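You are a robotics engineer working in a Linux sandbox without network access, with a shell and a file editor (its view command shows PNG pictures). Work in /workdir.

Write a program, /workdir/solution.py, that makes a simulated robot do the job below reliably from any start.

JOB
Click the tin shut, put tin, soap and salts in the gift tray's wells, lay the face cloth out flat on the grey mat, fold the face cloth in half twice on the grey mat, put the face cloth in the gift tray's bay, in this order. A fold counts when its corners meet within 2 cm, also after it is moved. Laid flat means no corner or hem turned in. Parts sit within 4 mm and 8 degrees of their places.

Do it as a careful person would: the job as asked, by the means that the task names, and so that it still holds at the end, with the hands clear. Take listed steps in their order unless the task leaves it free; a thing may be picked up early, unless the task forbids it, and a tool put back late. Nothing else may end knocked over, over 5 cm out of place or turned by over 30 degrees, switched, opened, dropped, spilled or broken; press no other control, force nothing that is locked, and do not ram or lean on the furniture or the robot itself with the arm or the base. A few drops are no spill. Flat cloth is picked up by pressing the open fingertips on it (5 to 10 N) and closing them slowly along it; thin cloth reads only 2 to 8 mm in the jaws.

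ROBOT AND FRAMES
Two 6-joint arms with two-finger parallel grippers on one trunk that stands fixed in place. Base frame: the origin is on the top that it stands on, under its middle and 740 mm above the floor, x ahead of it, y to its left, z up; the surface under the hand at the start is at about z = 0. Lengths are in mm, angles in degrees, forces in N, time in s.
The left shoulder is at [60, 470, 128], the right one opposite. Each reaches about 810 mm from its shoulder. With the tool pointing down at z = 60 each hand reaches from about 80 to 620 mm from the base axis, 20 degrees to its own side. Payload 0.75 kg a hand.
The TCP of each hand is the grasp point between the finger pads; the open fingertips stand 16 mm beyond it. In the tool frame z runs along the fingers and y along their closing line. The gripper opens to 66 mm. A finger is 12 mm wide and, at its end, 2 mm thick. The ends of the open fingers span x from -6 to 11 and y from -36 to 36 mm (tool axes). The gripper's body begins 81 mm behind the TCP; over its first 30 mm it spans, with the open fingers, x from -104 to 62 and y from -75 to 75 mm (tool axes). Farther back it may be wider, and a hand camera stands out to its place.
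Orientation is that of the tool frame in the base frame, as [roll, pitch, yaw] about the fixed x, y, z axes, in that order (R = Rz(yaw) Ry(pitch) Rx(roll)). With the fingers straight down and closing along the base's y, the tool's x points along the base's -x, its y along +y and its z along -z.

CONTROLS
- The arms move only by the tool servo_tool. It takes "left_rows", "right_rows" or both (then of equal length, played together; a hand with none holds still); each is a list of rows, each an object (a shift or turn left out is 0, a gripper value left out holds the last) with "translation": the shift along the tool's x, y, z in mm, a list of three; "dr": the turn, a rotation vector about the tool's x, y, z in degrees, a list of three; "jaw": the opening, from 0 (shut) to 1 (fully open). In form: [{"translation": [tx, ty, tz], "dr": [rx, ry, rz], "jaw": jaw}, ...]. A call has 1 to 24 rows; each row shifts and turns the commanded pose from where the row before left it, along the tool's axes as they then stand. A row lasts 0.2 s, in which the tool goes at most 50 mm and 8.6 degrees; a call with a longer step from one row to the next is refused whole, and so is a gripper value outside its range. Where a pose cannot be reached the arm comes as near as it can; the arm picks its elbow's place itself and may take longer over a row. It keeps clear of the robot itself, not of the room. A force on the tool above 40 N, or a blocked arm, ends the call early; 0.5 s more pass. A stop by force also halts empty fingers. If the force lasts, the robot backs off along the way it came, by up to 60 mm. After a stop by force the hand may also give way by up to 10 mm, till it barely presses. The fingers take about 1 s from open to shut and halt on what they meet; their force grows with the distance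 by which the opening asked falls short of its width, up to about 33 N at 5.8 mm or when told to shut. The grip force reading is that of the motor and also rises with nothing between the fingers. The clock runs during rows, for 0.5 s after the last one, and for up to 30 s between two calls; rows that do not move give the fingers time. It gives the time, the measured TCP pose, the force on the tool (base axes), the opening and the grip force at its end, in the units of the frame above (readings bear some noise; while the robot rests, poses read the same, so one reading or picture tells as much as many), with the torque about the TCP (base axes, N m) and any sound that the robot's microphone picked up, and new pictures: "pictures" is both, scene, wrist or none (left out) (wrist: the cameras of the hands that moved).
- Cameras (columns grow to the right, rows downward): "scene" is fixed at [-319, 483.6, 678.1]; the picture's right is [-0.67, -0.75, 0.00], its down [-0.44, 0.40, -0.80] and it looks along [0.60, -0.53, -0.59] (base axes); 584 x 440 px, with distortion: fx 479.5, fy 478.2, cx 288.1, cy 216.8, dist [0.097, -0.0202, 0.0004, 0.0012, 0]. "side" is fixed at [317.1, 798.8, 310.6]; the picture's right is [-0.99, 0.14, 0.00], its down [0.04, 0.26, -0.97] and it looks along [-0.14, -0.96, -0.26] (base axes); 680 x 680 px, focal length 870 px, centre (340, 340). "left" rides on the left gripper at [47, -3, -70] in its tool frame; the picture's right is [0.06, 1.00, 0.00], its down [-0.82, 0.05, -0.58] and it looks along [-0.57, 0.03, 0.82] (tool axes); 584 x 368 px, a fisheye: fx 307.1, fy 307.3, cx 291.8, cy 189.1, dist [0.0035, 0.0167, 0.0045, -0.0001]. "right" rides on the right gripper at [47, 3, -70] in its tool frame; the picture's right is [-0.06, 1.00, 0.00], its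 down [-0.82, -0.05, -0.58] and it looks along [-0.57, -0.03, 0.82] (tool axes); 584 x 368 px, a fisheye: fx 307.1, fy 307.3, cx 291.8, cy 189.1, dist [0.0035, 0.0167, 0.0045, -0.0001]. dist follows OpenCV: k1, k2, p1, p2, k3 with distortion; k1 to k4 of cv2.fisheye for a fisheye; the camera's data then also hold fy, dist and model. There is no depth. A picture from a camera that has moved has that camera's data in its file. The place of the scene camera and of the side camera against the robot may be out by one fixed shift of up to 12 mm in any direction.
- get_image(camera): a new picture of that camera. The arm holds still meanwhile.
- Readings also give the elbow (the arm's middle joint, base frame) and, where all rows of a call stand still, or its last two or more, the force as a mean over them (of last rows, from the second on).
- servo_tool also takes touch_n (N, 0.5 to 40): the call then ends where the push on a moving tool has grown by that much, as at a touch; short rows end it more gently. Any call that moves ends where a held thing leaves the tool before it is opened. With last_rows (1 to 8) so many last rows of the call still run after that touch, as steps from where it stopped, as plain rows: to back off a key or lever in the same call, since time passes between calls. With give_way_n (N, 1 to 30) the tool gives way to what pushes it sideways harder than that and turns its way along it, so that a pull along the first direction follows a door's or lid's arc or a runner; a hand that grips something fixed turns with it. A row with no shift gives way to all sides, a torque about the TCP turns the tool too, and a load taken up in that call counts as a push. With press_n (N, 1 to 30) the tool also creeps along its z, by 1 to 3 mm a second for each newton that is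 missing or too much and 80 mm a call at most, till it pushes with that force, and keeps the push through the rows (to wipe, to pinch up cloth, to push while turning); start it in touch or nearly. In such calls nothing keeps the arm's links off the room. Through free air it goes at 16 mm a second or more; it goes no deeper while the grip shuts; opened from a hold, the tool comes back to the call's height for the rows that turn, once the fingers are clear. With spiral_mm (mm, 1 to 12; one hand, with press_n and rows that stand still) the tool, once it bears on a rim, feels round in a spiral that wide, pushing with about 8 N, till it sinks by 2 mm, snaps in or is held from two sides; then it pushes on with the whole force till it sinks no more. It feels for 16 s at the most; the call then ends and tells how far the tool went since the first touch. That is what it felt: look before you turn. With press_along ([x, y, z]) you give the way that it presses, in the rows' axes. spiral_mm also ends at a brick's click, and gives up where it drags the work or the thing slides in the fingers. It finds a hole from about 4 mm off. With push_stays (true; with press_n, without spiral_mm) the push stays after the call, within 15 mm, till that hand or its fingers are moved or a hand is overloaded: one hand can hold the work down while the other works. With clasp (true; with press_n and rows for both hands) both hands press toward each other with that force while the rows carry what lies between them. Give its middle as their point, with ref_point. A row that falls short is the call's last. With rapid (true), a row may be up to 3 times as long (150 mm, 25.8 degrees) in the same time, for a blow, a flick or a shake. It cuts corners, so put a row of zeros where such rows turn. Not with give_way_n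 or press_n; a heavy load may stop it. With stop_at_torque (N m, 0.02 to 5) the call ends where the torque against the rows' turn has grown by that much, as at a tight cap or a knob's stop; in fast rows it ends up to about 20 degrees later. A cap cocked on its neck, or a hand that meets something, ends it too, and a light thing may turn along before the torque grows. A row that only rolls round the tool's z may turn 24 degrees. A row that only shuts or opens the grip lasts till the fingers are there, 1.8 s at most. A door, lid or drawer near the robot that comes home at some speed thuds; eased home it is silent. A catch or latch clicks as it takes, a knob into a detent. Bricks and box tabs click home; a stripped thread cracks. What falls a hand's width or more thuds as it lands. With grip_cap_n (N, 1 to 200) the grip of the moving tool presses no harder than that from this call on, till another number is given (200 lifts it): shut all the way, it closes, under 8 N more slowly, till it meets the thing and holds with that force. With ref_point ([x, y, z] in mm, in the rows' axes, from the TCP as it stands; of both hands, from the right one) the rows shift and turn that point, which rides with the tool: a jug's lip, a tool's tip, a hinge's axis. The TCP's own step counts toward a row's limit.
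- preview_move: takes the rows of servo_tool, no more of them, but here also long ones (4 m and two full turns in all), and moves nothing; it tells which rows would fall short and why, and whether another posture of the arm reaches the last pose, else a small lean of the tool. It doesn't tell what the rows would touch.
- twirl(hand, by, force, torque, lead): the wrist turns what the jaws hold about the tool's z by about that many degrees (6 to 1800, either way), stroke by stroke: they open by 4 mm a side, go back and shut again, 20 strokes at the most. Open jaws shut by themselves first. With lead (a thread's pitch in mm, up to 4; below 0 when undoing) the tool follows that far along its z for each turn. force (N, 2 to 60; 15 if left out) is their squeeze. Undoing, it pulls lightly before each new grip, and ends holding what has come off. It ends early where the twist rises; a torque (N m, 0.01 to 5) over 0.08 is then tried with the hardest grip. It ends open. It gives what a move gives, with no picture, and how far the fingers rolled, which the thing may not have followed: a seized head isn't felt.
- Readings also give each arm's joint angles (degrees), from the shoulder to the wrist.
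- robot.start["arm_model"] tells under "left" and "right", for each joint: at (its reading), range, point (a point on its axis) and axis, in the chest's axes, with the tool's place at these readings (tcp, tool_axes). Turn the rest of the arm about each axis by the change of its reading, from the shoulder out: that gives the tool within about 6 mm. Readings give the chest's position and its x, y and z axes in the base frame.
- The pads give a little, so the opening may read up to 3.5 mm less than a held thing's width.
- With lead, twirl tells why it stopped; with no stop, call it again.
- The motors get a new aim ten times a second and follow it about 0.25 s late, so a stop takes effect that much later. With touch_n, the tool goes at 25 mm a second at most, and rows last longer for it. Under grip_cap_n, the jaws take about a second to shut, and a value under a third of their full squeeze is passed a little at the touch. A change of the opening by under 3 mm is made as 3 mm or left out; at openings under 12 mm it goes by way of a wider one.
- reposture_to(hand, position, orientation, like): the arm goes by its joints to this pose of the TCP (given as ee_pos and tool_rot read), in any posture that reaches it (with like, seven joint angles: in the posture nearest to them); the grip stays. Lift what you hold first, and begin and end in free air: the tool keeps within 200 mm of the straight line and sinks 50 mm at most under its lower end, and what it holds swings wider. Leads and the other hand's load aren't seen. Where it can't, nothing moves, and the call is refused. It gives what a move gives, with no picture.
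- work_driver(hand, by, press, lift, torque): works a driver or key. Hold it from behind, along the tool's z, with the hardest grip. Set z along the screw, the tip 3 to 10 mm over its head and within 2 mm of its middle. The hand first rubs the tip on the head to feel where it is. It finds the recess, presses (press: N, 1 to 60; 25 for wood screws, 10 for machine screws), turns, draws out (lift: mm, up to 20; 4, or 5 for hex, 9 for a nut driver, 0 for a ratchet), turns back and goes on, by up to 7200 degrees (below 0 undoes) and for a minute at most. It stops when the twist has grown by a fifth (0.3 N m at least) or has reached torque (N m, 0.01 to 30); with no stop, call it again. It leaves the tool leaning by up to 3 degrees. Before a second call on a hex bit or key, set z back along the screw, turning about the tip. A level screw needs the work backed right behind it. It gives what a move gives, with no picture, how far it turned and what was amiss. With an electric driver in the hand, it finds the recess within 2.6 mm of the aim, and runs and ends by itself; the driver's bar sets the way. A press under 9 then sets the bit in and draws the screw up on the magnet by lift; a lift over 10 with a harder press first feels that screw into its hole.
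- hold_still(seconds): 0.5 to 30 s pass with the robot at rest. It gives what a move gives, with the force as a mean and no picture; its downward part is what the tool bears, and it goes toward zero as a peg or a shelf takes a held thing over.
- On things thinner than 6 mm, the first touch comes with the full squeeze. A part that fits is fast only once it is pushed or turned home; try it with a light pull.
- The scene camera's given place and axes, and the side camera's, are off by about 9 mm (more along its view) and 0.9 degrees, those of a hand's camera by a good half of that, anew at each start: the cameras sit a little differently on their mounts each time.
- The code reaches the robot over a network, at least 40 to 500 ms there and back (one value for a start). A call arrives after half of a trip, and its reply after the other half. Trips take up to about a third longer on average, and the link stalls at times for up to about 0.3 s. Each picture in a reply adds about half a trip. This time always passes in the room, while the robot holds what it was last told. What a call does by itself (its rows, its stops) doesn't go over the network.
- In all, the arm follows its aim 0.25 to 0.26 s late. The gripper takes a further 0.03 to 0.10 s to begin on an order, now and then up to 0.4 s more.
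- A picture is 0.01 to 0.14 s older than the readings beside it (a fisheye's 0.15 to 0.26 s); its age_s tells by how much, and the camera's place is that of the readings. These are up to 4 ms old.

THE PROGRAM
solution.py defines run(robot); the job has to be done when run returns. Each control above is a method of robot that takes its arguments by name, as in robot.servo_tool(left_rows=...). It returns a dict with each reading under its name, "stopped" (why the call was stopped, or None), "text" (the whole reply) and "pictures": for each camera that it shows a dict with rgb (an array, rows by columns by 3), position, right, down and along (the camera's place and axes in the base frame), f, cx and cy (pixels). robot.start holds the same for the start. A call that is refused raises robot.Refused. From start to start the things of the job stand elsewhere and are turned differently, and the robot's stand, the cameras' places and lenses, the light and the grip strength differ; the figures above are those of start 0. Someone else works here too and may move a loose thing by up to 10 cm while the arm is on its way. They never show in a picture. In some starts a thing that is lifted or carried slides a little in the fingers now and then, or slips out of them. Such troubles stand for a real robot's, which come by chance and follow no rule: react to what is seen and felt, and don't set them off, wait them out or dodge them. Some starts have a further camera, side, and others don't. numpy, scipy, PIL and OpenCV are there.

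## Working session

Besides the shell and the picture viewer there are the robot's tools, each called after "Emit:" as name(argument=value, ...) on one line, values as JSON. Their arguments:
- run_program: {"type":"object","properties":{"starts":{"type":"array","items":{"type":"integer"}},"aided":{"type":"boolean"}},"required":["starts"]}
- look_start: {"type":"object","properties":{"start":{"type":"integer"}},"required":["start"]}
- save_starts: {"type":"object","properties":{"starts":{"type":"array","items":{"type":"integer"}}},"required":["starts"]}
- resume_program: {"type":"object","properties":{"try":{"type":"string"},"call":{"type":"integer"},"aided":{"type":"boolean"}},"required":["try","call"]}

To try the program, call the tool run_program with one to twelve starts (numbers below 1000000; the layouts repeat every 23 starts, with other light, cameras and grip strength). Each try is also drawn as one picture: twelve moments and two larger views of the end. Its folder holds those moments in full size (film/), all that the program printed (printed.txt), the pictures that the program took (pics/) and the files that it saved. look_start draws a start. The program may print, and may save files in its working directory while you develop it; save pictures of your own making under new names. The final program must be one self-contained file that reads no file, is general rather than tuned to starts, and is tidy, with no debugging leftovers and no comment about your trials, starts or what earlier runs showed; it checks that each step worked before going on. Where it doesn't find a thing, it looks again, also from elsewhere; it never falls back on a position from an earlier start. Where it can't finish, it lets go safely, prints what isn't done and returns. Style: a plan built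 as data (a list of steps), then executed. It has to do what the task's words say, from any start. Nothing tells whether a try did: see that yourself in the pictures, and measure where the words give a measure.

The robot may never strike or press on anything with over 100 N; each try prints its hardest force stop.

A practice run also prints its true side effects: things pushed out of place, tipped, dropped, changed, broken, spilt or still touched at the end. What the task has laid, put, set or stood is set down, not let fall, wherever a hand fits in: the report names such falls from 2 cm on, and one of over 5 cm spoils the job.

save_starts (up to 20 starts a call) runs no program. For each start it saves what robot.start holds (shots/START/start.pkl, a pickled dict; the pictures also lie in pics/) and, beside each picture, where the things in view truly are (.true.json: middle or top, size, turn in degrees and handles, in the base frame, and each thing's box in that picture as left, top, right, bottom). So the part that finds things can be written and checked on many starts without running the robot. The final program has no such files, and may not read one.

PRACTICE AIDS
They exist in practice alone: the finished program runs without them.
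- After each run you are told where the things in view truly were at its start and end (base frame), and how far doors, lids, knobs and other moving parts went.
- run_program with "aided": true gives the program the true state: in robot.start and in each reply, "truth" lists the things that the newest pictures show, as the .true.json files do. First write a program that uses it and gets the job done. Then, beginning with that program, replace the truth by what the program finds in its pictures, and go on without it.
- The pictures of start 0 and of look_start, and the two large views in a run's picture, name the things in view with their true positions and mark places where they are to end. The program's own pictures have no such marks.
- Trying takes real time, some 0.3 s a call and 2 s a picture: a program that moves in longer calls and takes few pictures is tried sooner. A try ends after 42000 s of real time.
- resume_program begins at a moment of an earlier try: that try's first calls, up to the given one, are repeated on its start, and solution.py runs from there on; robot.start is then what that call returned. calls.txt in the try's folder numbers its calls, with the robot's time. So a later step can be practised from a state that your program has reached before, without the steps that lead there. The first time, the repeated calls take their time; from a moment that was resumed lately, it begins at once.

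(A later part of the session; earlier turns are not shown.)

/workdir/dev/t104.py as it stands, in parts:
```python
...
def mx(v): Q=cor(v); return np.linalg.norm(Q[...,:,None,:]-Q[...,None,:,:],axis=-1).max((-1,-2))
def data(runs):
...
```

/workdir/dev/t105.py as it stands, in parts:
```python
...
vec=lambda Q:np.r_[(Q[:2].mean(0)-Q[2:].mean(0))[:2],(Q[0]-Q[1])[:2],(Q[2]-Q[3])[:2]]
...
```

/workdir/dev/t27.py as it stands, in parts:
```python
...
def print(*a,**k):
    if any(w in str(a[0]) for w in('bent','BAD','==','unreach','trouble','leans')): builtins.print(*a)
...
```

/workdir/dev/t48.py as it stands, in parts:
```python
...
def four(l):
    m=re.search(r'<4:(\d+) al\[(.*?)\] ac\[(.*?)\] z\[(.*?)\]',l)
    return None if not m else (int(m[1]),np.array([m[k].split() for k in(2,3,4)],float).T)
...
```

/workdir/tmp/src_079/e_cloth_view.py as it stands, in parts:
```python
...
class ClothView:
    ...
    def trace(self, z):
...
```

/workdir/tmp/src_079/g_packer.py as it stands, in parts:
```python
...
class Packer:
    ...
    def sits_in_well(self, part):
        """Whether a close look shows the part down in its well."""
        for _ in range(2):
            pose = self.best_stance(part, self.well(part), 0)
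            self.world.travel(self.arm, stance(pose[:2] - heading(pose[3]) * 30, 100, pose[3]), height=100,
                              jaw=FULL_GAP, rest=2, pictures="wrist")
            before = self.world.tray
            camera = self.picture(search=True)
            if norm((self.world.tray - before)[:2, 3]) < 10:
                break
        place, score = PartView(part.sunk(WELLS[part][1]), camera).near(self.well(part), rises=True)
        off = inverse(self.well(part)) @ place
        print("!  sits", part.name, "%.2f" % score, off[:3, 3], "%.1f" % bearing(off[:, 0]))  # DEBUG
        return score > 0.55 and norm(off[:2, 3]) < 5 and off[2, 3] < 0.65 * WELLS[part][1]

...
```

```bash
cd /workdir && cat dev/t48.py && cat dev/t105.py && cat dev/t104.py && cat dev/e31.py && cat dev/e26.py
```

```text
import sys,re,glob,numpy as np
np.set_printoptions(suppress=True,linewidth=200,precision=1)
def q(l): return np.array([[int(x) for x in m] for m in re.findall(r'(-?\d+),(-?\d+),(-?\d+)',l)[:4]],float)
def four(l):
    m=re.search(r'<4:(\d+) al\[(.*?)\] ac\[(.*?)\] z\[(.*?)\]',l)
    return None if not m else (int(m[1]),np.array([m[k].split() for k in(2,3,4)],float).T)
f=lambda v:' '.join('%3.0f'%x for x in np.ravel(v))
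def desc(Q): return '%s |%s |%s'%(f((Q[0]-Q[1])[:2]),f((Q[2]-Q[3])[:2]),f((Q[:2].mean(0)-Q[2:].mean(0))[:2]))
import os; TAGS=os.environ.get('T','bay').split(',')
print('start variant         | fold1 R(s,x) L(s,x) | max c0-c1 | c2-c3 | mov-lie  z0 || bay max ...'); R=[]
for run in sys.argv[1:]:
  for d in sorted(glob.glob('/workdir/runs/%03d_*'%int(run)),key=lambda d:int(d.split('start')[1])):
    T=[l[1:].strip() for l in open(d+'/trace.txt') if l.startswith('!')]; g=lambda t:[l for l in T if l.startswith(t)]
    row='%3s %-16s'%(d.split('start')[1],' '.join(g('V')[0].split()[2:]) if g('V') else '')
    D=[l for l in g('done') if not four(l)]
    if D: Q=q(D[-1]); a,b=Q[1]-Q[0],Q[2]-Q[3]; row+='|'+f([a[1],a[0],b[1],b[0]])
    else: row+='|'+' '*15
    for tag in (g('wiped') or g('done'),*(g(t) for t in TAGS)):
        if tag and four(tag[-1]): m,Q=four(tag[-1]); row+=' ||%3d: %s z%2d'%(m,desc(Q),Q[0,2])
    print(row,*g('trouble'),*g('could'))
import sys,re,glob,numpy as np
exec(open('/workdir/dev/t48.py').read().split('import os')[0])
# corners through the pack, in the hand's frame (al = outward over the left edge, ac = into the cloth from the near edge)
def load(runs):
  out=[]
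  for run in runs:
    for d in sorted(glob.glob('/workdir/runs/%03d_*'%int(run)),key=lambda d:int(d.split('start')[1])):
      S=open(d+'/trace.txt').read()
      if 'snap 9' not in S: continue
      L=S.split('snap 9')[-1].split('\n'); st={}; C=None
      for l in L:
        if l.startswith('#'):
            m=re.search(r'L \[(.*?)\]',l)
            if m: hand=np.array(m[1].split(),float)
        if l.startswith('   cloth'): C=np.array(eval(l[9:].split(']]')[0]+']]'),float)
        if l.startswith('   true'): C=np.array(eval(l[8:].split(']]')[0]+']]'),float); way=np.array(eval(l.split('way')[1].split('o')[0]))
        if l.startswith('!'):
            t=l[1:].split()[0]
            if t in('stack','took','hang','laid','free') and t not in st: st[t]=(C,hand,l)
      g=np.array(st['stack'][2].split('[')[1].split(']')[0].split(),float); e=np.array(st['hang'][2].split('[')[-1].split(']')[0].split(),float)
      sp=np.radians(e[3]-g[3]); R=np.array([[np.cos(sp),-np.sin(sp)],[np.sin(sp),np.cos(sp)]])
      def loc(t,ref):
          w=way if t in('stack','took') else R@way; A=np.array([w,[w[1],-w[0]]])
          C=st[t][0]; h=st[ref][1]; return np.c_[(C[:,:2]-h[:2])@A.T,C[:,2]-(6 if t in('laid','free') else 0)]
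      out.append(dict(s=int(d.split('start')[1]),g=g,e=e,gap=float(st['took'][2].split()[2]),gl=float(st['laid'][2].split()[2]),
          mat=loc('stack','took'),took=loc('took','took'),laid=loc('laid','laid'),free=loc('free','laid')))
  return out
vec=lambda Q:np.r_[(Q[:2].mean(0)-Q[2:].mean(0))[:2],(Q[0]-Q[1])[:2],(Q[2]-Q[3])[:2]]
if __name__=='__main__':
  D=load(sys.argv[1:])
  for t in('mat','took','laid','free'):
    X=np.array([d[t] for d in D]); print('%-5s mean'%t,' | '.join(f(x) for x in X.mean(0)),'   sd',' | '.join(' '.join('%3.1f'%v for v in x) for x in X.std(0)))
  for d in D: print(d['s'],'%4.1f %4.1f'%(d['gap'],d['gl']),'spin%4.0f'%(d['e'][3]-d['g'][3]),f(d['g'][3:]),'|z took',f(d['took'][:,2]),'|laid',f(d['laid'][:,2]),'|mat',f(vec(d['mat'])),'|change',f(vec(d['free'])-vec(d['mat'])))
  Y=np.array([vec(d['free'])-vec(d['mat']) for d in D]); print('change',Y.mean(0),Y.std(0)); print(np.round(np.corrcoef(Y.T),1))
import sys,re,glob,numpy as np,itertools
exec(open('/workdir/dev/t48.py').read().split('import os')[0]); exec(open('/workdir/dev/ends.py').read())
vec=lambda Q:np.r_[(Q[:2].mean(0)-Q[2:].mean(0)),(Q[0]-Q[1]),(Q[2]-Q[3])]
def cor(v): m,A,B=v[...,:2],v[...,2:4],v[...,4:]; return np.stack([m+A/2,m-A/2,B/2,-B/2],-2)
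def mx(v): Q=cor(v); return np.linalg.norm(Q[...,:,None,:]-Q[...,None,:,:],axis=-1).max((-1,-2))
def data(runs):
    M,B=[],[]
    for r in runs:
        if r in ENDS:
            for s,(m,C) in ENDS[r].items():
                C=np.array(C,float); o=C[:,:2].mean(0)-m; a=np.arctan2(o[1],o[0])-np.pi/4
                al=np.array([np.cos(a),np.sin(a)]); ac=np.array([al[1],-al[0]]); B.append(vec((C[:,:2]-C[:,:2].mean(0))@np.array([al,ac]).T))
            continue
        for d in sorted(glob.glob('/workdir/runs/%03d_*'%r)):
            T=[l[1:].strip() for l in open(d+'/trace.txt') if l.startswith('!')]
            for tag,X in(('wiped',M),('bay',B)):
                l=[four(l) for l in T if l.startswith(tag)]
                if l and l[-1]: X.append(vec(l[-1][1][:,:2]))
    return np.array(M),np.array(B)
if __name__=='__main__':
    M,B=data(list(map(int,sys.argv[1:]))); print('p t A B'); print('mat',len(M),M.mean(0),M.std(0),(mx(M)<=20).mean()); print('bay',len(B),B.mean(0),B.std(0),(mx(B)<=20).mean())
    rng=np.random.default_rng(0); J=lambda X:(X[None]+rng.normal(0,1.3,(150,)+X.shape)).reshape(-1,6); m,b=J(M),J(B)
    def ev(p,t,s,u):
        d=np.r_[p,t,s,s+u,s,s-u]; return (mx(m+d)<=20).mean(),(mx(b+d)<=20).mean()
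    print('now',np.round(np.array(ev(0,0,0,0))*100))
    res=sorted(((np.prod(ev(*k)),k) for k in itertools.product((-3,-1.5,0,1.5),(-1.5,0,1.5,3),(-2,-1,0,1),(-6,-4,-2,0))),reverse=True)
    for r,k in res[:10]: print('p t skew over',k,'%.3f'%r,np.round(np.array(ev(*k))*100))
    for k in [(0,0,0,-2),(0,0,0,-4),(0,1.5,0,0),(0,1.5,0,-2)]: print(k,np.round(np.array(ev(*k))*100))

class H2(Hem):
    SWING=7
    def grip(self,height=0.0):
        back=-self.along*height*math.tan(math.radians(self.tilt))
        return swung(shifted(self.upright(),back,height),self.way*self.SWING)
def probe(F,name,inset=50,force=6,**v):
    hands,arm,W=F.hands,F.right,F.world; rig=hands.rig; strip=F.view.sheet
    if strip.corners[1:3,1].mean()<-70:
        shift=np.array([0,-40-strip.corners[1:3,1].mean()]); start=F.view.front(unit(shift),50)
        hands.slide({arm:(start,start+shift)},height=2*LAYER+3); F.find(strip.middle+shift,2*LAYER-3,0.8); strip=F.view.sheet
    fr,fl,nl,nr=strip.corners; hem=H2(arm,(nr,fr),(nl,fl),inset,2,length=strip.size[1]); vars(hem).update(v)
    if not hands.suit([hem],hands.STARTS,lambda h:h.first_poses(10)): raise Trouble('no room')
    W.travel(arm,hem.grip(60),jaw=hem.GAP,rest=0); rig.move({arm:[hem.grip(45)]},speed=70,rest=2,pictures='wrist')
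    c=hands.sight_corner(hem,hem.corner,(hem.along*90,hem.way*60))
    if c is None: raise Trouble('unseen')
    hem.corner=c; U=lambda:uv(F,hem.way,c); print('!  op',name,hem.tilt,'|',U())
    try: hands.pinch({arm:hem.grip()},15,force,hem.GAP)
    except Trouble as e: print('!  missed')
    print('!  took',arm.gap,(arm.pose()-hem.grip())[:3].round(),'|',U())
    rig.move({arm:[hem.drawn(3),hem.drawn(10)]},speed=70,rest=2,pictures='wrist'); print('!  held',arm.gap,'|',U())
    rig.stay([arm],4,jaw=hem.GAP); hands.rise([arm]); F.find(strip.middle-[0,25],2*LAYER-3,0.8); print('!  free','|',U())
    return F.lies_as_strip()
OPS=[('base',{}),('d39',dict(DEPTH=39)),('sw13',dict(SWING=13)),('f11',dict(force=11)),('d53',dict(DEPTH=53,GAP=66)),('sw2',dict(SWING=2)),('in42',dict(inset=42))]
def run(robot):
    W=World(Rig(robot)); steps=plan(W); n=variant(); F=steps[6].action.__self__; print('! V',n)
    try:
        for k in (0,5,6,7): steps[k].action()
        F.line_up(); snap(F,'8')
        for m in range(7):
            name,v=OPS[(n+m*(1+n//7))%len(OPS)]
            if not probe(F,name,**v): break
    except Trouble as e: print('! trouble',e)
    clear_hands(W)
ECHO=0

def op(F,name,kind='d',inset=31,depth=52,swing=13,force=6,gap=66,hang=0,low=0,pin=0,endz=13):
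    hands,arm,W=F.hands,F.left,F.world; rig=hands.rig
    sq=Sheet(F.view.outline); C=trueC(F); K=np.roll(sq.corners,2-int(norm(sq.corners-C[:,:2].mean(0)).argmin()),0)
    way=unit(K[2]-K[3]+K[1]-K[0]); i,j,k={'d':(2,3,1),'b':(2,1,3),'f':(1,0,2)}[kind]; nl=K[i]; legs=unit(K[[j,k]]-nl)
    along=legs[0]; inward=across(along)*np.sign(across(along)@legs[1]); g=nl+along*inset+inward*(depth-gap/2); grip=None
    for tilt,flip in product(sorted(range(-28,29,4),key=abs),(0,180)):
        p=swung(stance(g,0,arm.facing(g,bearing(along)+flip),along*tilt),inward*swing)
        if grip is None and hands.fits(arm,p) and hands.fits(arm,shifted(p,up=60)): grip=p
    if grip is None: raise Trouble('no grip')
    W.park(F.right); W.travel(arm,shifted(grip,up=60),jaw=gap,rest=2,pictures='wrist')
    seen=hands.close_view(arm,2.5*LAYER).corner_near(nl,legs*70); mid=sq.middle-grip[:2]-inward*15
    print('!  op',name,grip.round(),None if seen is None else (seen-nl).round(1),tell(F,way))
    if seen is not None: grip=shifted(grip,seen-nl)
    d=inward if inset>50 else unit(legs.sum(0)); k=(100 if inset>50 else 146)/165
    if pin:
        for up in (23,14): rig.go(arm,shifted(grip,up=up),speed=70,rest=0)
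        rig.play({arm:[None]*7+[shifted(grip,inward*pin*s,14) for s in (.2,.4,.6,.8,1,1)]},press_n=force,press_along=unit(-tool_frame(grip)[2,:3]).tolist(),jaw=gap*np.r_[np.ones(7),.8,.6,.4,.2,0,0])
        if not hands.holds([arm]): raise Trouble('not caught')
    else: hands.pinch({arm:grip},14,force,gap)
    rig.robot.get_image(camera='left'); print('!  took',arm.gap,(arm.pose()-grip)[:3].round(),tell(F,way))
    goal=np.array([228 if kind!='f' else 215,min(-105,F.tray_edge()-95)]); end=shifted(grip,goal-mid-grip[:2],endz)
    if low:
        here=np.r_[arm.pose()[:2],grip[2:]]; back=shifted(here,-d*25)
        path=[hands.reach(arm,p) for p in (shifted(here,up=25),shifted(here,up=low),shifted(back,up=low),shifted(back,up=endz))]; hands.carry({arm:path},70)
    else:
        up=[hands.reach(arm,shifted(grip,d*r*k,z*k)) for r,z in ((3,45),(25,110),(70,180),(90,240))]
        path=[hands.reach(arm,swung(shifted(end,d*r*k,z*k),-inward*hang*s)) for r,z,s in ((150,230,1),(150,165,1),(135,130,1),(90,85,0.7),(45,40,0.35),(16,10,0.2),(0,0,0.15))]
        hands.carry({arm:up+path},90)
    print('!  laid',arm.gap,tell(F,way))
    rig.stay([arm],5,jaw=gap); hands.rise([arm]); rig.robot.get_image(camera='left'); r=tell(F,way); print('!  free',r)
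    F.find(np.array(corners_now(rig)['centre'][:2],float),3*LAYER,0.65)
    return r.startswith('<4') and int(r[3:].split()[0])<45
OPS=[('base',{}),('low',dict(low=40)),('swing22',dict(swing=22)),('force12',dict(force=12)),('pin',dict(pin=26)),('force3',dict(force=3)),('far',dict(kind='f',inset=60,depth=52,hang=0)),('inset42',dict(inset=42)),('inset21',dict(inset=21))]
def run(robot):
    W=World(Rig(robot)); steps=plan(W); n=variant(); F=steps[6].action.__self__; print('! V',n)
    try:
        for k in (0,5,6,7,8):
            if k>6: snap(F,str(k))
            steps[k].action()
        snap(F,'9')
        for m in range(5):
            name,v=OPS[(n+m*2)%len(OPS)]
            if not op(F,name,**v): break
    except Trouble as e: print('! trouble',e)
    clear_hands(W)
ECHO=0
```

```bash
cd /workdir && cat > dev/t108.py <<'E'
import sys
exec(open('/workdir/dev/t104.py').read().split('if __name__')[0])
M,B=[],[]
for r in (70,71,74,76):
    for d in sorted(glob.glob('/workdir/runs/%03d_*'%r)):
        T=[l[1:].strip() for l in open(d+'/trace.txt') if l.startswith('!')]
        a=[four(l) for l in T if l.startswith('wiped')]; b=[four(l) for l in T if l.startswith('bay')]
        if a and b and a[-1] and b[-1]: M.append(vec(a[-1][1][:,:2])); B.append(vec(b[-1][1][:,:2]))
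M,B=np.array(M),np.array(B); C=B-M; print(len(M),'mat',M.mean(0),M.std(0)); print('bay',B.mean(0),B.std(0)); print('chg',C.mean(0),C.std(0))
print('corr mat,chg',[round(np.corrcoef(M[:,k],C[:,k])[0,1],2) for k in range(6)])
rng=np.random.default_rng(0); J=lambda X:(X[None]+rng.normal(0,1.0,(40,)+X.shape)).reshape(-1,6)
m=J(M); c=J(C)
for name,cc in (('now',c),('half mean',c-C.mean(0)/2),('zero mean',c-C.mean(0)),('0.7 sd',C.mean(0)+.7*(c-C.mean(0))),('half both',c/2),('lossless',0*c)):
    res=[]
    for p,t,s,u in itertools.product((-3,-1.5,0,1.5,3),(-4.5,-3,-1.5,0,1.5),(-3,-2,-1,0,1,2),(-6,-4,-2,0,2)):
        d=np.r_[p,t,s,s+u,s,s-u]; a=mx(m+d)<=20; b=mx(m+cc+d)<=20; res.append(((a&b).mean(),a.mean(),b.mean(),p,t,s,u))
    print(name,np.round(max(res),2).tolist())
E
python3 dev/t108.py; python3 dev/t105.py 76 71; grep -n "BAY_\|TRAY_TOP\|TRAY_SIZE\|LAYER" src/c_edges.py src/e_cloth_view.py | head
```

```text
48 mat [ -3.4   3.3 -12.7   5.7   6.4   8.7] [3.2 3.7 4.2 4.3 2.3 3.1]
bay [ 2.1 -1.8 -9.7  5.4 10.7  1.5] [3.7 5.7 3.5 5.3 3.8 6.4]
chg [ 5.5 -5.1  3.  -0.3  4.3 -7.2] [2.5 3.9 2.4 3.2 3.8 5.9]
corr mat,chg [np.float64(-0.18), np.float64(0.13), np.float64(-0.54), np.float64(-0.02), np.float64(-0.3), np.float64(-0.13)]
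now [0.76, 0.79, 0.88, -1.5, 1.5, -2.0, 0.0]
half mean [0.78, 0.83, 0.85, 1.5, -1.5, -1.0, 2.0]
zero mean [0.73, 0.84, 0.77, 3.0, -4.5, -1.0, 2.0]
0.7 sd [0.81, 0.83, 0.93, 0.0, -1.5, -1.0, 0.0]
half both [0.85, 0.86, 0.93, 1.5, -3.0, 0.0, 0.0]
lossless [0.87, 0.87, 0.87, 3.0, -4.5, 1.0, 0.0]
mat   mean  25 -16  24 |  37 -21  16 |  37 -16  10 |  30 -24   6    sd 5.3 6.6 1.7 | 5.3 6.5 1.0 | 5.4 6.3 0.7 | 4.5 5.3 1.4
took  mean  17  -1  44 |  24 -12  36 |  24 -11  26 |  16  -7  13    sd 5.9 4.9 5.3 | 5.9 5.5 8.6 | 5.4 5.8 7.0 | 4.6 5.1 6.1
laid  mean  18  -2  53 |  26 -12  45 |  26 -11  33 |  18  -7  20    sd 5.8 4.9 5.6 | 5.6 4.8 8.9 | 5.2 5.7 7.5 | 3.9 4.5 6.6
free  mean  28 -21  25 |  37 -26  12 |  36 -19   8 |  25 -19   3    sd 5.3 7.9 2.7 | 5.9 8.5 4.1 | 5.5 8.2 3.4 | 6.0 8.2 1.0
403  9.8  8.6 spin  33 -107  12  -4 |z took  45  44  31  14 |laid  53  51  38  22 |mat  -1   5 -10   4   9  10 |change   8  -9   5   0  10  -6
404 11.2 10.6 spin  40 -90  13  -4 |z took  47  48  34  17 |laid  55  56  39  24 |mat  -1   1 -11   7   6   9 |change   7  -2   3   4   9  -3
405 12.4 10.5 spin -27 -97  12  -5 |z took  49  46  35   4 |laid  58  56  44  13 |mat  -3   1  -6   4  10   8 |change   3   1   0   2  -3  -5
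406 11.9 10.2 spin  46 -91  13  -4 |z took  49  48  34  29 |laid  57  56  41  37 |mat -10  -3  -9   7   7  10 |change   4  -6   3  -0   3  -4
407 10.7  9.1 spin  -5 -95  13  -5 |z took  47  20  14   4 |laid  55  28  23  14 |mat  -4   3 -21   4   2   3 |change   3 -12   4  -4  -0 -12
408 10.2  9.0 spin -37 -93  13  -5 |z took  39  38  23  18 |laid  48  47  31  27 |mat   0   1 -10   6  11  15 |change   4 -10   2  -5   1 -14
409 15.9 14.8 spin   4 -93  13  -8 |z took  47  21  23  15 |laid  55  30  32  20 |mat  -7  -1 -10   5   6  10 |change   5 -10   5   1  -1 -15
410 15.9 14.4 spin  25 -92  13  -5 |z took  45  23  15   9 |laid  53  30  15   8 |mat  -4   0 -12   9   9   7 |change   5  -9   4  -4   2 -11
411 10.0  8.9 spin   6 -93  13  -5 |z took  37  41  28  14 |laid  45  49  35  20 |mat  -4   4  -8   5   6   9 |change   7  -8   0   0   3 -20
412 13.7 10.7 spin  10 -91  13  -4 |z took  34  44  33  24 |laid  43  53  42  34 |mat  -6   3  -6  15   7   7 |change   3  -6   4   2  -1  -6
413 12.2 10.6 spin  35 -89  13  -4 |z took  34  38  34   9 |laid  40  45  41  14 |mat  -5   9 -19   7   7   6 |change   5  -2   5  -0   5  -1
414 14.9 13.1 spin -29 -93  13  -8 |z took  45  43  21  11 |laid  56  54  30  20 |mat  -2   2 -11   8   6  10 |change   4  -8   3  -0   5 -14
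278 13.1 11.0 spin  38 -94  13  -6 |z took  49  25  18  13 |laid  57  29  26  22 |mat   2   1 -16   4   3   4 |change   7   3   5   2   2  -5
279 14.8 11.6 spin  -6 -89  13  -4 |z took  47  31  18   9 |laid  56  41  23  18 |mat  -4   2 -13   1   6   7 |change   7  -6   3   2   7 -10
284 11.2 10.4 spin  44 -91  13  -4 |z took  47  46  34  11 |laid  55  53  39  18 |mat  -5   2 -12   6   6  10 |change   3  -5  -1  -6   2  -5
286 14.4 13.3 spin  -4 -92  13  -5 |z took  49  24  17  11 |laid  59  35  26  22 |mat  -2  -2 -13   2   9  12 |change   6  -6   5  -1   7 -12
287 14.4  9.2 spin -38 -90  13  -4 |z took  37  40  27   3 |laid  48  49  37  17 |mat  -0   5 -10   5   8  15 |change   2 -10   0  -5   1 -10
290 15.4 13.4 spin -33 -90  13  -4 |z took  48  32  28  13 |laid  56  42  37  14 |mat  -5  -3 -11   7   7   6 |change   1  -6  -0  -6   2  -1
291 10.1  8.8 spin  49 -93  13  -5 |z took  48  39  31  21 |laid  56  52  39  30 |mat  -4  -2 -13   5   6  11 |change   4  -5   4  -0   4 -15
292 13.1 12.0 spin  -6 -94  13  -5 |z took  48  28  16  12 |laid  57  38  25  22 |mat   1   3 -13   1   3   5 |change   5  -4  -1   2   4  -1
295 10.5  8.8 spin  26 -93  13  -5 |z took  34  36  33   6 |laid  40  42  39  13 |mat  -0  10 -15   6   6   7 |change   3  -7   1   0   5 -11
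300 13.2 11.8 spin   1 -92  13  -5 |z took  42  35  26  14 |laid  50  43  35  22 |mat  -2  -0  -7   7  10  14 |change   5  -7   3  -1   8  -8
304 14.0  9.1 spin  16 -91  13  -4 |z took  47  41  23  12 |laid  56  51  26  21 |mat  -5   2 -13   3   6   9 |change   7  -9   5   2   2 -20
305 11.5  8.8 spin -75  83  13  -1 |z took  50  33  18   8 |laid  58  45  26  17 |mat  -1  -1 -11  -1   9   9 |change   7  -8   3  -2   5 -11
change [ 4.9 -6.2  2.7 -0.7  3.5 -9.1] [1.8 3.5 1.9 2.7 3.2 5.5]
[[ 1.   0.2  0.5  0.5  0.5 -0.2]
 [ 0.2  1.  -0.   0.5  0.   0.6]
 [ 0.5 -0.   1.   0.4  0.2 -0.2]
 [ 0.5  0.5  0.4  1.   0.2  0. ]
 [ 0.5  0.   0.2  0.2  1.   0.2]
 [-0.2  0.6 -0.2  0.   0.2  1. ]]
src/c_edges.py:221:TRAY_SIZE, TRAY_TOP, BAY_FLOOR = (220, 300), 24.0, 6.0
src/c_edges.py:222:BAY_CENTRE, BAY_SIZE = (0, -41), (208, 206)
src/c_edges.py:226:TRAY = Outline(np.vstack([box_edge(BAY_CENTRE, BAY_SIZE, 5), box_edge((0, 0), TRAY_SIZE, 8) * [1, 1, -1, -1],
src/c_edges.py:228:                          ring_edge(SALTS_WELL, 13.2, 4)]), TRAY_TOP, brightness, 360)
src/e_cloth_view.py:5:CLOTH_SIDE, CLOTH_HEIGHT, LAYER = 280.0, 3.0, 6.0
```

```bash
cd /workdir && diff <(cat tmp/final_075.py) <(cat src/[a-z]_*.py | grep -v '# DEBUG$' | sed 's/print("! /print("/') ; python3 dev/t104.py 71 72 73 75 76; python3 dev/t104.py 74 80 | head -4; python3 - <<'E'
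exec(open('/workdir/dev/t104.py').read().split('if __name__')[0])
for r in (71,72,73,74,75,76,80):
    B=data([r])[1]; print(r,len(B),B.mean(0),B.std(0),np.sort(mx(B)).round(0))
E
```

```text
24a25,28
> class DeadEnd(Trouble):
>     """A trouble that another try would not mend."""
> 
> 
212c216,219
<         self.span = norm(self.points[2] - self.points[1]) + norm(self.points[4] - self.points[2])
---
>         upper, fore = self.points[2] - self.points[1], self.points[4] - self.points[2]
>         self.span = norm(upper) + norm(fore)
>         straight = self.zero[2] - math.degrees(math.atan2(np.cross(upper, fore) @ self.axes[2], upper @ fore))
>         self.limits[2, 0] = max(self.limits[2, 0], straight + 6)  # the elbow keeps to one side of straight
278c285
<         joints = self.zero.copy()
---
>         joints = np.array([self.zero[0], 0.0, 90.0, 0.0, 90.0, self.zero[5]])
332a340,348
>     def unlock(self, arm, pose):
>         """Bring an arm whose elbow is nearly straight to a pose by its joints; rows would stall there."""
>         if arm.joints[2] < arm.limits[2, 0] + 12:
>             tool, like = tool_frame(pose), np.zeros(7)
>             like[JOINTS] = arm.posture(pose)[0]
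>             self.call("reposture_to", hand=arm.side, position=tool[:3, 3].tolist(), like=like.tolist(),
>                       orientation=Rotation.from_matrix(tool[:3, :3]).as_euler("xyz", degrees=True).tolist())
>             arm.goal, arm.aimed = arm.pose(), arm.joints
> 
831a848,849
>         for arm in self.arms:
>             self.rig.unlock(arm, self.rest_pose(arm))
1662a1681
>     LEAST_GAP = {1: 2.5, 2: 5.2, 4: 7.5}  # by the number of layers in the jaws
1756,1757c1775,1776
<     def pinch(self, grips, height, force, gap):
<         """Press the open fingertips down from `height` over their poses and close them slowly."""
---
>     def pinch(self, grips, layers, height, force, gap):
>         """Press the open fingertips down from `height` over their poses and close them slowly on all the layers."""
1765,1766c1784,1785
<         if not self.holds(grips):
<             raise Trouble("the face cloth was not caught")
---
>         if not self.holds(grips, layers):
>             raise Trouble("the face cloth was not caught in all its layers")
1768,1769c1787,1788
<     def holds(self, arms):
<         return all(2.5 < arm.gap < 30 and arm.grip > 2 for arm in arms)
---
>     def holds(self, arms, layers=1):
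>         return all(self.LEAST_GAP[layers] < arm.gap < 30 and arm.grip > 2 for arm in arms)
1827c1846
<         rig, arms, thickness = self.rig, [hem.arm for hem in hems], LAYER * hems[0].layers
---
>         rig, arms, layers = self.rig, [hem.arm for hem in hems], hems[0].layers
1838c1857
<         self.pinch({hem.arm: hem.grip() for hem in hems}, thickness + 3, 6, Hem.GAP)
---
>         self.pinch({hem.arm: hem.grip() for hem in hems}, layers, LAYER * layers + 3, 6, Hem.GAP)
1865c1884
<     SKEW, OVER_RIGHT, OVER_LEFT, ASIDE = 7.8, 5.5, -2.5, -3.4
---
>     SKEW, OVER_RIGHT, OVER_LEFT, ASIDE = 7.8, 5.5, -2.5, -2.1
1983c2002
<         """How far a fingertip can draw the cloth that way before it nears the tray, the robot or the wall."""
---
>         """How far a fingertip can draw the cloth that way before it nears the tray, the robot or the table's ends."""
1987c2006
<                     or point[1] > self.tray_edge() - 28 and way[1] > 0 or point[1] < -580 and way[1] < 0
---
>                     or point[1] > self.tray_edge() - 28 and way[1] > 0 or point[1] < -490 and way[1] < 0
2026c2045
<         raise Trouble("the face cloth would not open")
---
>         raise DeadEnd("the face cloth would not open")
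2029c2048
<         spread = False
---
>         spread, areas = False, []
2030a2050,2052
>             areas.append(self.view.area / CLOTH_SIDE ** 2)
>             if attempt >= 4 and areas[-1] < min(areas[-4] + 0.04, 0.7):
>                 raise DeadEnd("the face cloth would not open")
2139c2161
<         hands.pinch({arm: grip}, 14, self.PRESS, FULL_GAP)
---
>         hands.pinch({arm: grip}, 4, 14, self.PRESS, FULL_GAP)
2210c2232
<             if steps[index].mend is None or mends > MOST_MENDS:
---
>             if steps[index].mend is None or mends > MOST_MENDS or isinstance(trouble, DeadEnd):
p t A B
mat 24 [ -3.1   1.8 -11.4   5.5   6.9   8.7] [2.6 3.2 3.6 3.3 2.2 3.1] 0.9166666666666666
bay 60 [ 1.3 -4.2 -8.3  6.  10.2 -0.3] [4.2 4.7 3.7 4.7 3.7 5.7] 0.9166666666666666
now [92. 86.]
p t skew over (0, 3, -2, 0) 0.853 [91. 94.]
p t skew over (0, 1.5, -2, -2) 0.850 [91. 94.]
p t skew over (0, 3, -2, -2) 0.849 [90. 95.]
p t skew over (-1.5, 3, -2, 0) 0.846 [89. 96.]
p t skew over (0, 1.5, -2, 0) 0.841 [91. 92.]
p t skew over (-1.5, 3, -2, -2) 0.840 [88. 95.]
p t skew over (0, 3, -1, 0) 0.839 [90. 93.]
p t skew over (-1.5, 1.5, -2, 0) 0.838 [89. 94.]
p t skew over (0, 1.5, -1, -2) 0.838 [91. 92.]
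p t skew over (0, 1.5, -1, 0) 0.837 [92. 91.]
(0, 0, 0, -2) [89. 88.]
(0, 0, 0, -4) [81. 85.]
(0, 1.5, 0, 0) [91. 89.]
(0, 1.5, 0, -2) [88. 90.]
p t A B
mat 12 [ -5.4   3.9 -13.8   6.    5.2   7.7] [3.1 3.5 4.6 5.8 2.  3.5] 0.6666666666666666
bay 23 [ 1.8  1.1 -9.8  6.4 10.1  0.6] [4.9 6.8 4.2 5.9 5.7 5.8] 0.7391304347826086
now [70. 73.]
71 12 [  2.9  -4.4 -10.    2.9  10.8   0. ] [3.4 4.3 2.8 2.9 3.5 4.8] [12. 14. 15. 15. 17. 17. 17. 17. 18. 18. 19. 20.]
72 12 [-0.1 -2.8 -8.2  8.6 10.8  2.3] [2.7 3.9 2.8 4.5 3.5 5.3] [11. 13. 13. 14. 15. 15. 16. 16. 16. 17. 18. 21.]
73 12 [ 0.3 -4.8 -6.7  6.6  9.3 -2.4] [5.  5.2 4.5 4.5 4.1 5.8] [12. 14. 15. 15. 15. 16. 16. 16. 18. 19. 20. 23.]
74 12 [  1.5   0.2 -10.2   6.4  11.1   2.6] [4.1 6.  2.8 7.4 2.8 4.2] [13. 13. 14. 14. 14. 16. 17. 18. 18. 19. 22. 28.]
75 12 [ 2.8 -4.4 -8.6  5.6 10.2 -0.7] [4.9 4.7 3.3 5.2 2.3 5.6] [11. 13. 14. 14. 16. 16. 16. 18. 20. 21. 21. 25.]
76 12 [ 0.8 -4.7 -7.8  6.5  9.8 -0.5] [3.5 5.1 3.8 4.2 4.6 6. ] [ 8. 16. 16. 17. 17. 17. 17. 17. 17. 17. 18. 19.]
80 11 [ 2.1  2.1 -9.4  6.4  9.  -1.5] [5.7 7.5 5.3 3.5 7.5 6.5] [13. 15. 15. 15. 15. 16. 17. 20. 23. 24. 28.]
```

```bash
cd /workdir && sed -i 's/7.8, 5.5, -2.5, -2.1/7.8, 5.5, -2.5, -3.4/' src/i_folder.py && ls tmp | grep -i "src_\|final" ; grep -n "swung(shifted(end\|HANG\|hang" tmp/src_0*/i_folder.py | head -20; cat dev/e29.py | head -60; cat dev/logwrap.py
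```

```text
final_072.py
final_075.py
final_079.py
src_035
src_049
src_050
src_064
src_067
src_068
src_069
src_070
src_071
src_072
src_075
src_079
tmp/src_035/i_folder.py:180:        """Paths that lay the hanging cloth along a diagonal of the bay, the easiest first."""
tmp/src_035/i_folder.py:182:        hanging = CLOTH_SIDE / math.sqrt(2) - depth
tmp/src_035/i_folder.py:185:            end = carry(tray, raised(BAY_CENTRE, 0))[:2] - inward * (hanging - depth) / 2
tmp/src_035/i_folder.py:187:            path = [hands.leaned(self.left, shifted(end, inward * hanging * run, hanging * rise), most=21)
tmp/src_035/i_folder.py:215:        print("!  hang", arm.gap, tell(self))  # DEBUG
tmp/src_049/i_folder.py:54:    def overhang(self, sheet):
tmp/src_049/i_folder.py:131:                print("!  place", shift.round(), round(askew), round(self.overhang(sheet)))  # DEBUG
tmp/src_049/i_folder.py:132:                if askew < 11 and np.all(np.abs(shift) < [32, 22]) and self.overhang(sheet) < 2 * attempt + 2:
tmp/src_049/i_folder.py:180:        """Paths that lay the hanging cloth along a diagonal of the bay, the easiest first."""
tmp/src_049/i_folder.py:182:        hanging = CLOTH_SIDE / math.sqrt(2) - depth
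tmp/src_049/i_folder.py:185:            end = carry(tray, raised(BAY_CENTRE, 0))[:2] - inward * (hanging - depth) / 2
tmp/src_049/i_folder.py:187:            path = [hands.leaned(self.left, shifted(end, inward * hanging * run, hanging * rise), most=21)
tmp/src_049/i_folder.py:215:        print("!  hang", arm.gap, tell(self))  # DEBUG
tmp/src_050/i_folder.py:54:    def overhang(self, sheet):
tmp/src_050/i_folder.py:131:                print("!  place", shift.round(), round(askew), round(self.overhang(sheet)))  # DEBUG
tmp/src_050/i_folder.py:132:                if askew < 11 and np.all(np.abs(shift) < [32, 22]) and self.overhang(sheet) < 2 * attempt + 2:
tmp/src_050/i_folder.py:193:        """The easiest path that lays the hanging cloth along a diagonal of the bay; `middle` is from the grip."""
tmp/src_050/i_folder.py:226:        print("!  hang", arm.gap, tell(self))  # DEBUG
tmp/src_064/i_folder.py:9:    INSET, SIDES, HANG, DEPTH = 50, (1, 0), 70, 26
tmp/src_064/i_folder.py:55:    def overhang(self, sheet):

def trayc(F):
    t=truth(F.world.rig.reply,'gift tray') or truth(F.world.rig.robot.get_image(camera='scene'),'gift tray')
    return np.round(t['centre'][:2] if 'centre' in t else t['middle'][:2]).astype(int)
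def axes(F):
    sq=Sheet(F.view.outline); C=trueC(F); K=np.roll(sq.corners,2-int(norm(sq.corners-C[:,:2].mean(0)).argmin()),0)
    return K,unit(K[2]-K[3]+K[1]-K[0]),unit(K[1]-K[2]+K[0]-K[3])
def look(F): F.find(carry(F.world.tray,raised(BAY_CENTRE,0))[:2],BAY_FLOOR+3*LAYER,0.65,F.left)
def back(F,mode,length=35):
    K,al,ac=axes(F); d=unit(K[0]-K[2]); arm,rig,H=F.left,F.world.rig,F.hands; a=K[0]-d*36; b=a+d*length
    before=trueC(F)[:,:2].mean(0); print('   pre',tell(F,al)); t0=trayc(F)
    if mode=='press': H.slide({arm:(a,b)},force=2,height=BAY_FLOOR+33)
    else:
        p=H.reach(arm,stance(a,0,arm.outward(a))); F.world.travel(arm,shifted(p,up=75),jaw=0,rest=0)
        rig.lower(arm,p,(50,mode+6,mode)); z=arm.pose()[2]; f=arm.force[2]
        rig.go(arm,shifted(p,d*length,mode),speed=40); print('   at',z,f,arm.pose()[2],arm.force); H.rise([arm])
    print('!  back',mode,tell(F,al),'mv%.0f'%((trueC(F)[:,:2].mean(0)-before)@d),trayc(F)-t0)
def again(F,mode):
    look(F); K,al,ac=axes(F); arm,W,H=F.left,F.world,F.hands; d=unit(K[0]-K[2]); grip=None
    point=K[2]-al*31+ac*19
    for tilt,flip in product(sorted(range(-28,29,4),key=abs),(0,180)):
        p=swung(stance(point,BAY_FLOOR,arm.facing(point,bearing(-al)+flip),-al*tilt),ac*13)
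        if grip is None and H.fits(arm,p) and H.fits(arm,shifted(p,up=60)): grip=p
    if grip is None: raise Trouble('no grip')
    room=-outside_box(carry(inverse(W.tray),raised(point-ac*33,0)),BAY_CENTRE,BAY_SIZE)
    if room<6: raise Trouble('no room %.0f'%room)
    print('   pre',tell(F,al)); W.travel(arm,shifted(grip,up=60),jaw=FULL_GAP,rest=0); H.pinch({arm:grip},14,6,FULL_GAP)
    print('   took',arm.gap,tell(F,al))
    end=shifted(grip,carry(W.tray,raised(BAY_CENTRE,0))[:2]-K.mean(0)+ac*15-d*17,13)
    off={'base':0,'push':-25,'drag':30}[mode]
    up=[H.reach(arm,shifted(grip,d*r,z)) for r,z in F.LIFTING]
    down=[H.reach(arm,shifted(end,d*(r+off),z)) for r,z in F.LAYING]
    if off: down+=[H.reach(arm,shifted(end,d*off,-4)),H.reach(arm,shifted(end,up=-4))]
    H.carry({arm:up+down},90); print('   laid',arm.gap,tell(F,al))
    W.rig.stay([arm],5,jaw=FULL_GAP); H.rise([arm]); print('!  again',mode,tell(F,al)); look(F)
_plan=plan
def plan(W):
    steps=_plan(W); F=steps[6].action.__self__; n=variant(); print('! V',n)
    for k,name in ((6,'lay_flat'),(7,'fold_once'),(8,'fold_twice'),(9,'pack')):
        def wrapped(k=k,f=getattr(F,name)): snap(F,str(k)); f()
        setattr(F,name,wrapped); steps[k]=steps[k]._replace(action=wrapped)
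    way=F.way_into_bay; F.way_into_bay=lambda g,d,m:way(g,d,m+d*17)
    M=('press',29,33)
    def extra():
        snap(F,'10'); back(F,M[n%3])
        for k in (1,2):
            again(F,('push','drag')[(n//3+k)%2]); back(F,M[(n+k)%3])
    return steps[:10]+[Step('extra',extra)]
ECHO=0


import pickle as _pickle, time as _time
np.set_printoptions(suppress=True, linewidth=200, precision=1)
class _Log:
    def __init__(s, robot):
        s._cloth = None; s._r = robot; s.start = robot.start; s.Refused = robot.Refused; s.n = 0
        s.f = open('log.pkl', 'wb'); s.t0 = _time.time(); s.note(dict(name='start', kw={}, out=robot.start))
    def note(s, rec):
        _pickle.dump(rec, s.f); s.f.flush()
    def __getattr__(s, name):
        def call(**kw):
            out = getattr(s._r, name)(**kw); s.n += 1; s._last = out; s._cloth = truth(out, 'face cloth') or s._cloth
            s.note(dict(name=name, kw=kw, out=out, wall=_time.time() - s.t0))
            if name != 'preview_move' and 'time_s' in out:
                line = '#%d t%.1f w%.0f' % (s.n, out['time_s'], _time.time() - s.t0)
                for h in ('left', 'right'):
                    if h + '_rows' in kw:
                        line += ' %s %s F%s g%.1f/%.0f' % (h[0].upper(), np.array(out[h + '_ee_pos']), np.array(out[h + '_ft_force']).round(0), out[h + '_finger_gap'], out[h + '_grasp_force'])
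                extra = [l for l in out['text'].split('\n') if l and not l.startswith(('time_s', 'left_', 'right_', 'chest', 'left joints', 'right joints'))]
                print(line, list(out.get('pictures') or {}) or '', ' | '.join(extra)[:260], flush=True)
            else:
                print('#%d' % s.n, name, kw.get('camera', ''), flush=True)
            return out
        return call
def truth(reply, name):
    return next((t for t in reply.get('truth', []) if t['name'] == name), None)
_run = run
def run(robot):
    import sys, traceback
    real = sys.stdout; sys.stdout = open('trace.txt', 'w', buffering=1); log = _Log(robot)
    try:
        return _run(log)
    except BaseException:
        traceback.print_exc(file=sys.stdout); raise
    finally:
        sys.stdout.close(); sys.stdout = real
        print('wall %.0f s' % (_time.time() - log.t0), '|', ' / '.join(l.strip() for l in open('trace.txt') if l.startswith('!'))[:int(globals().get("ECHO",1500))])
```

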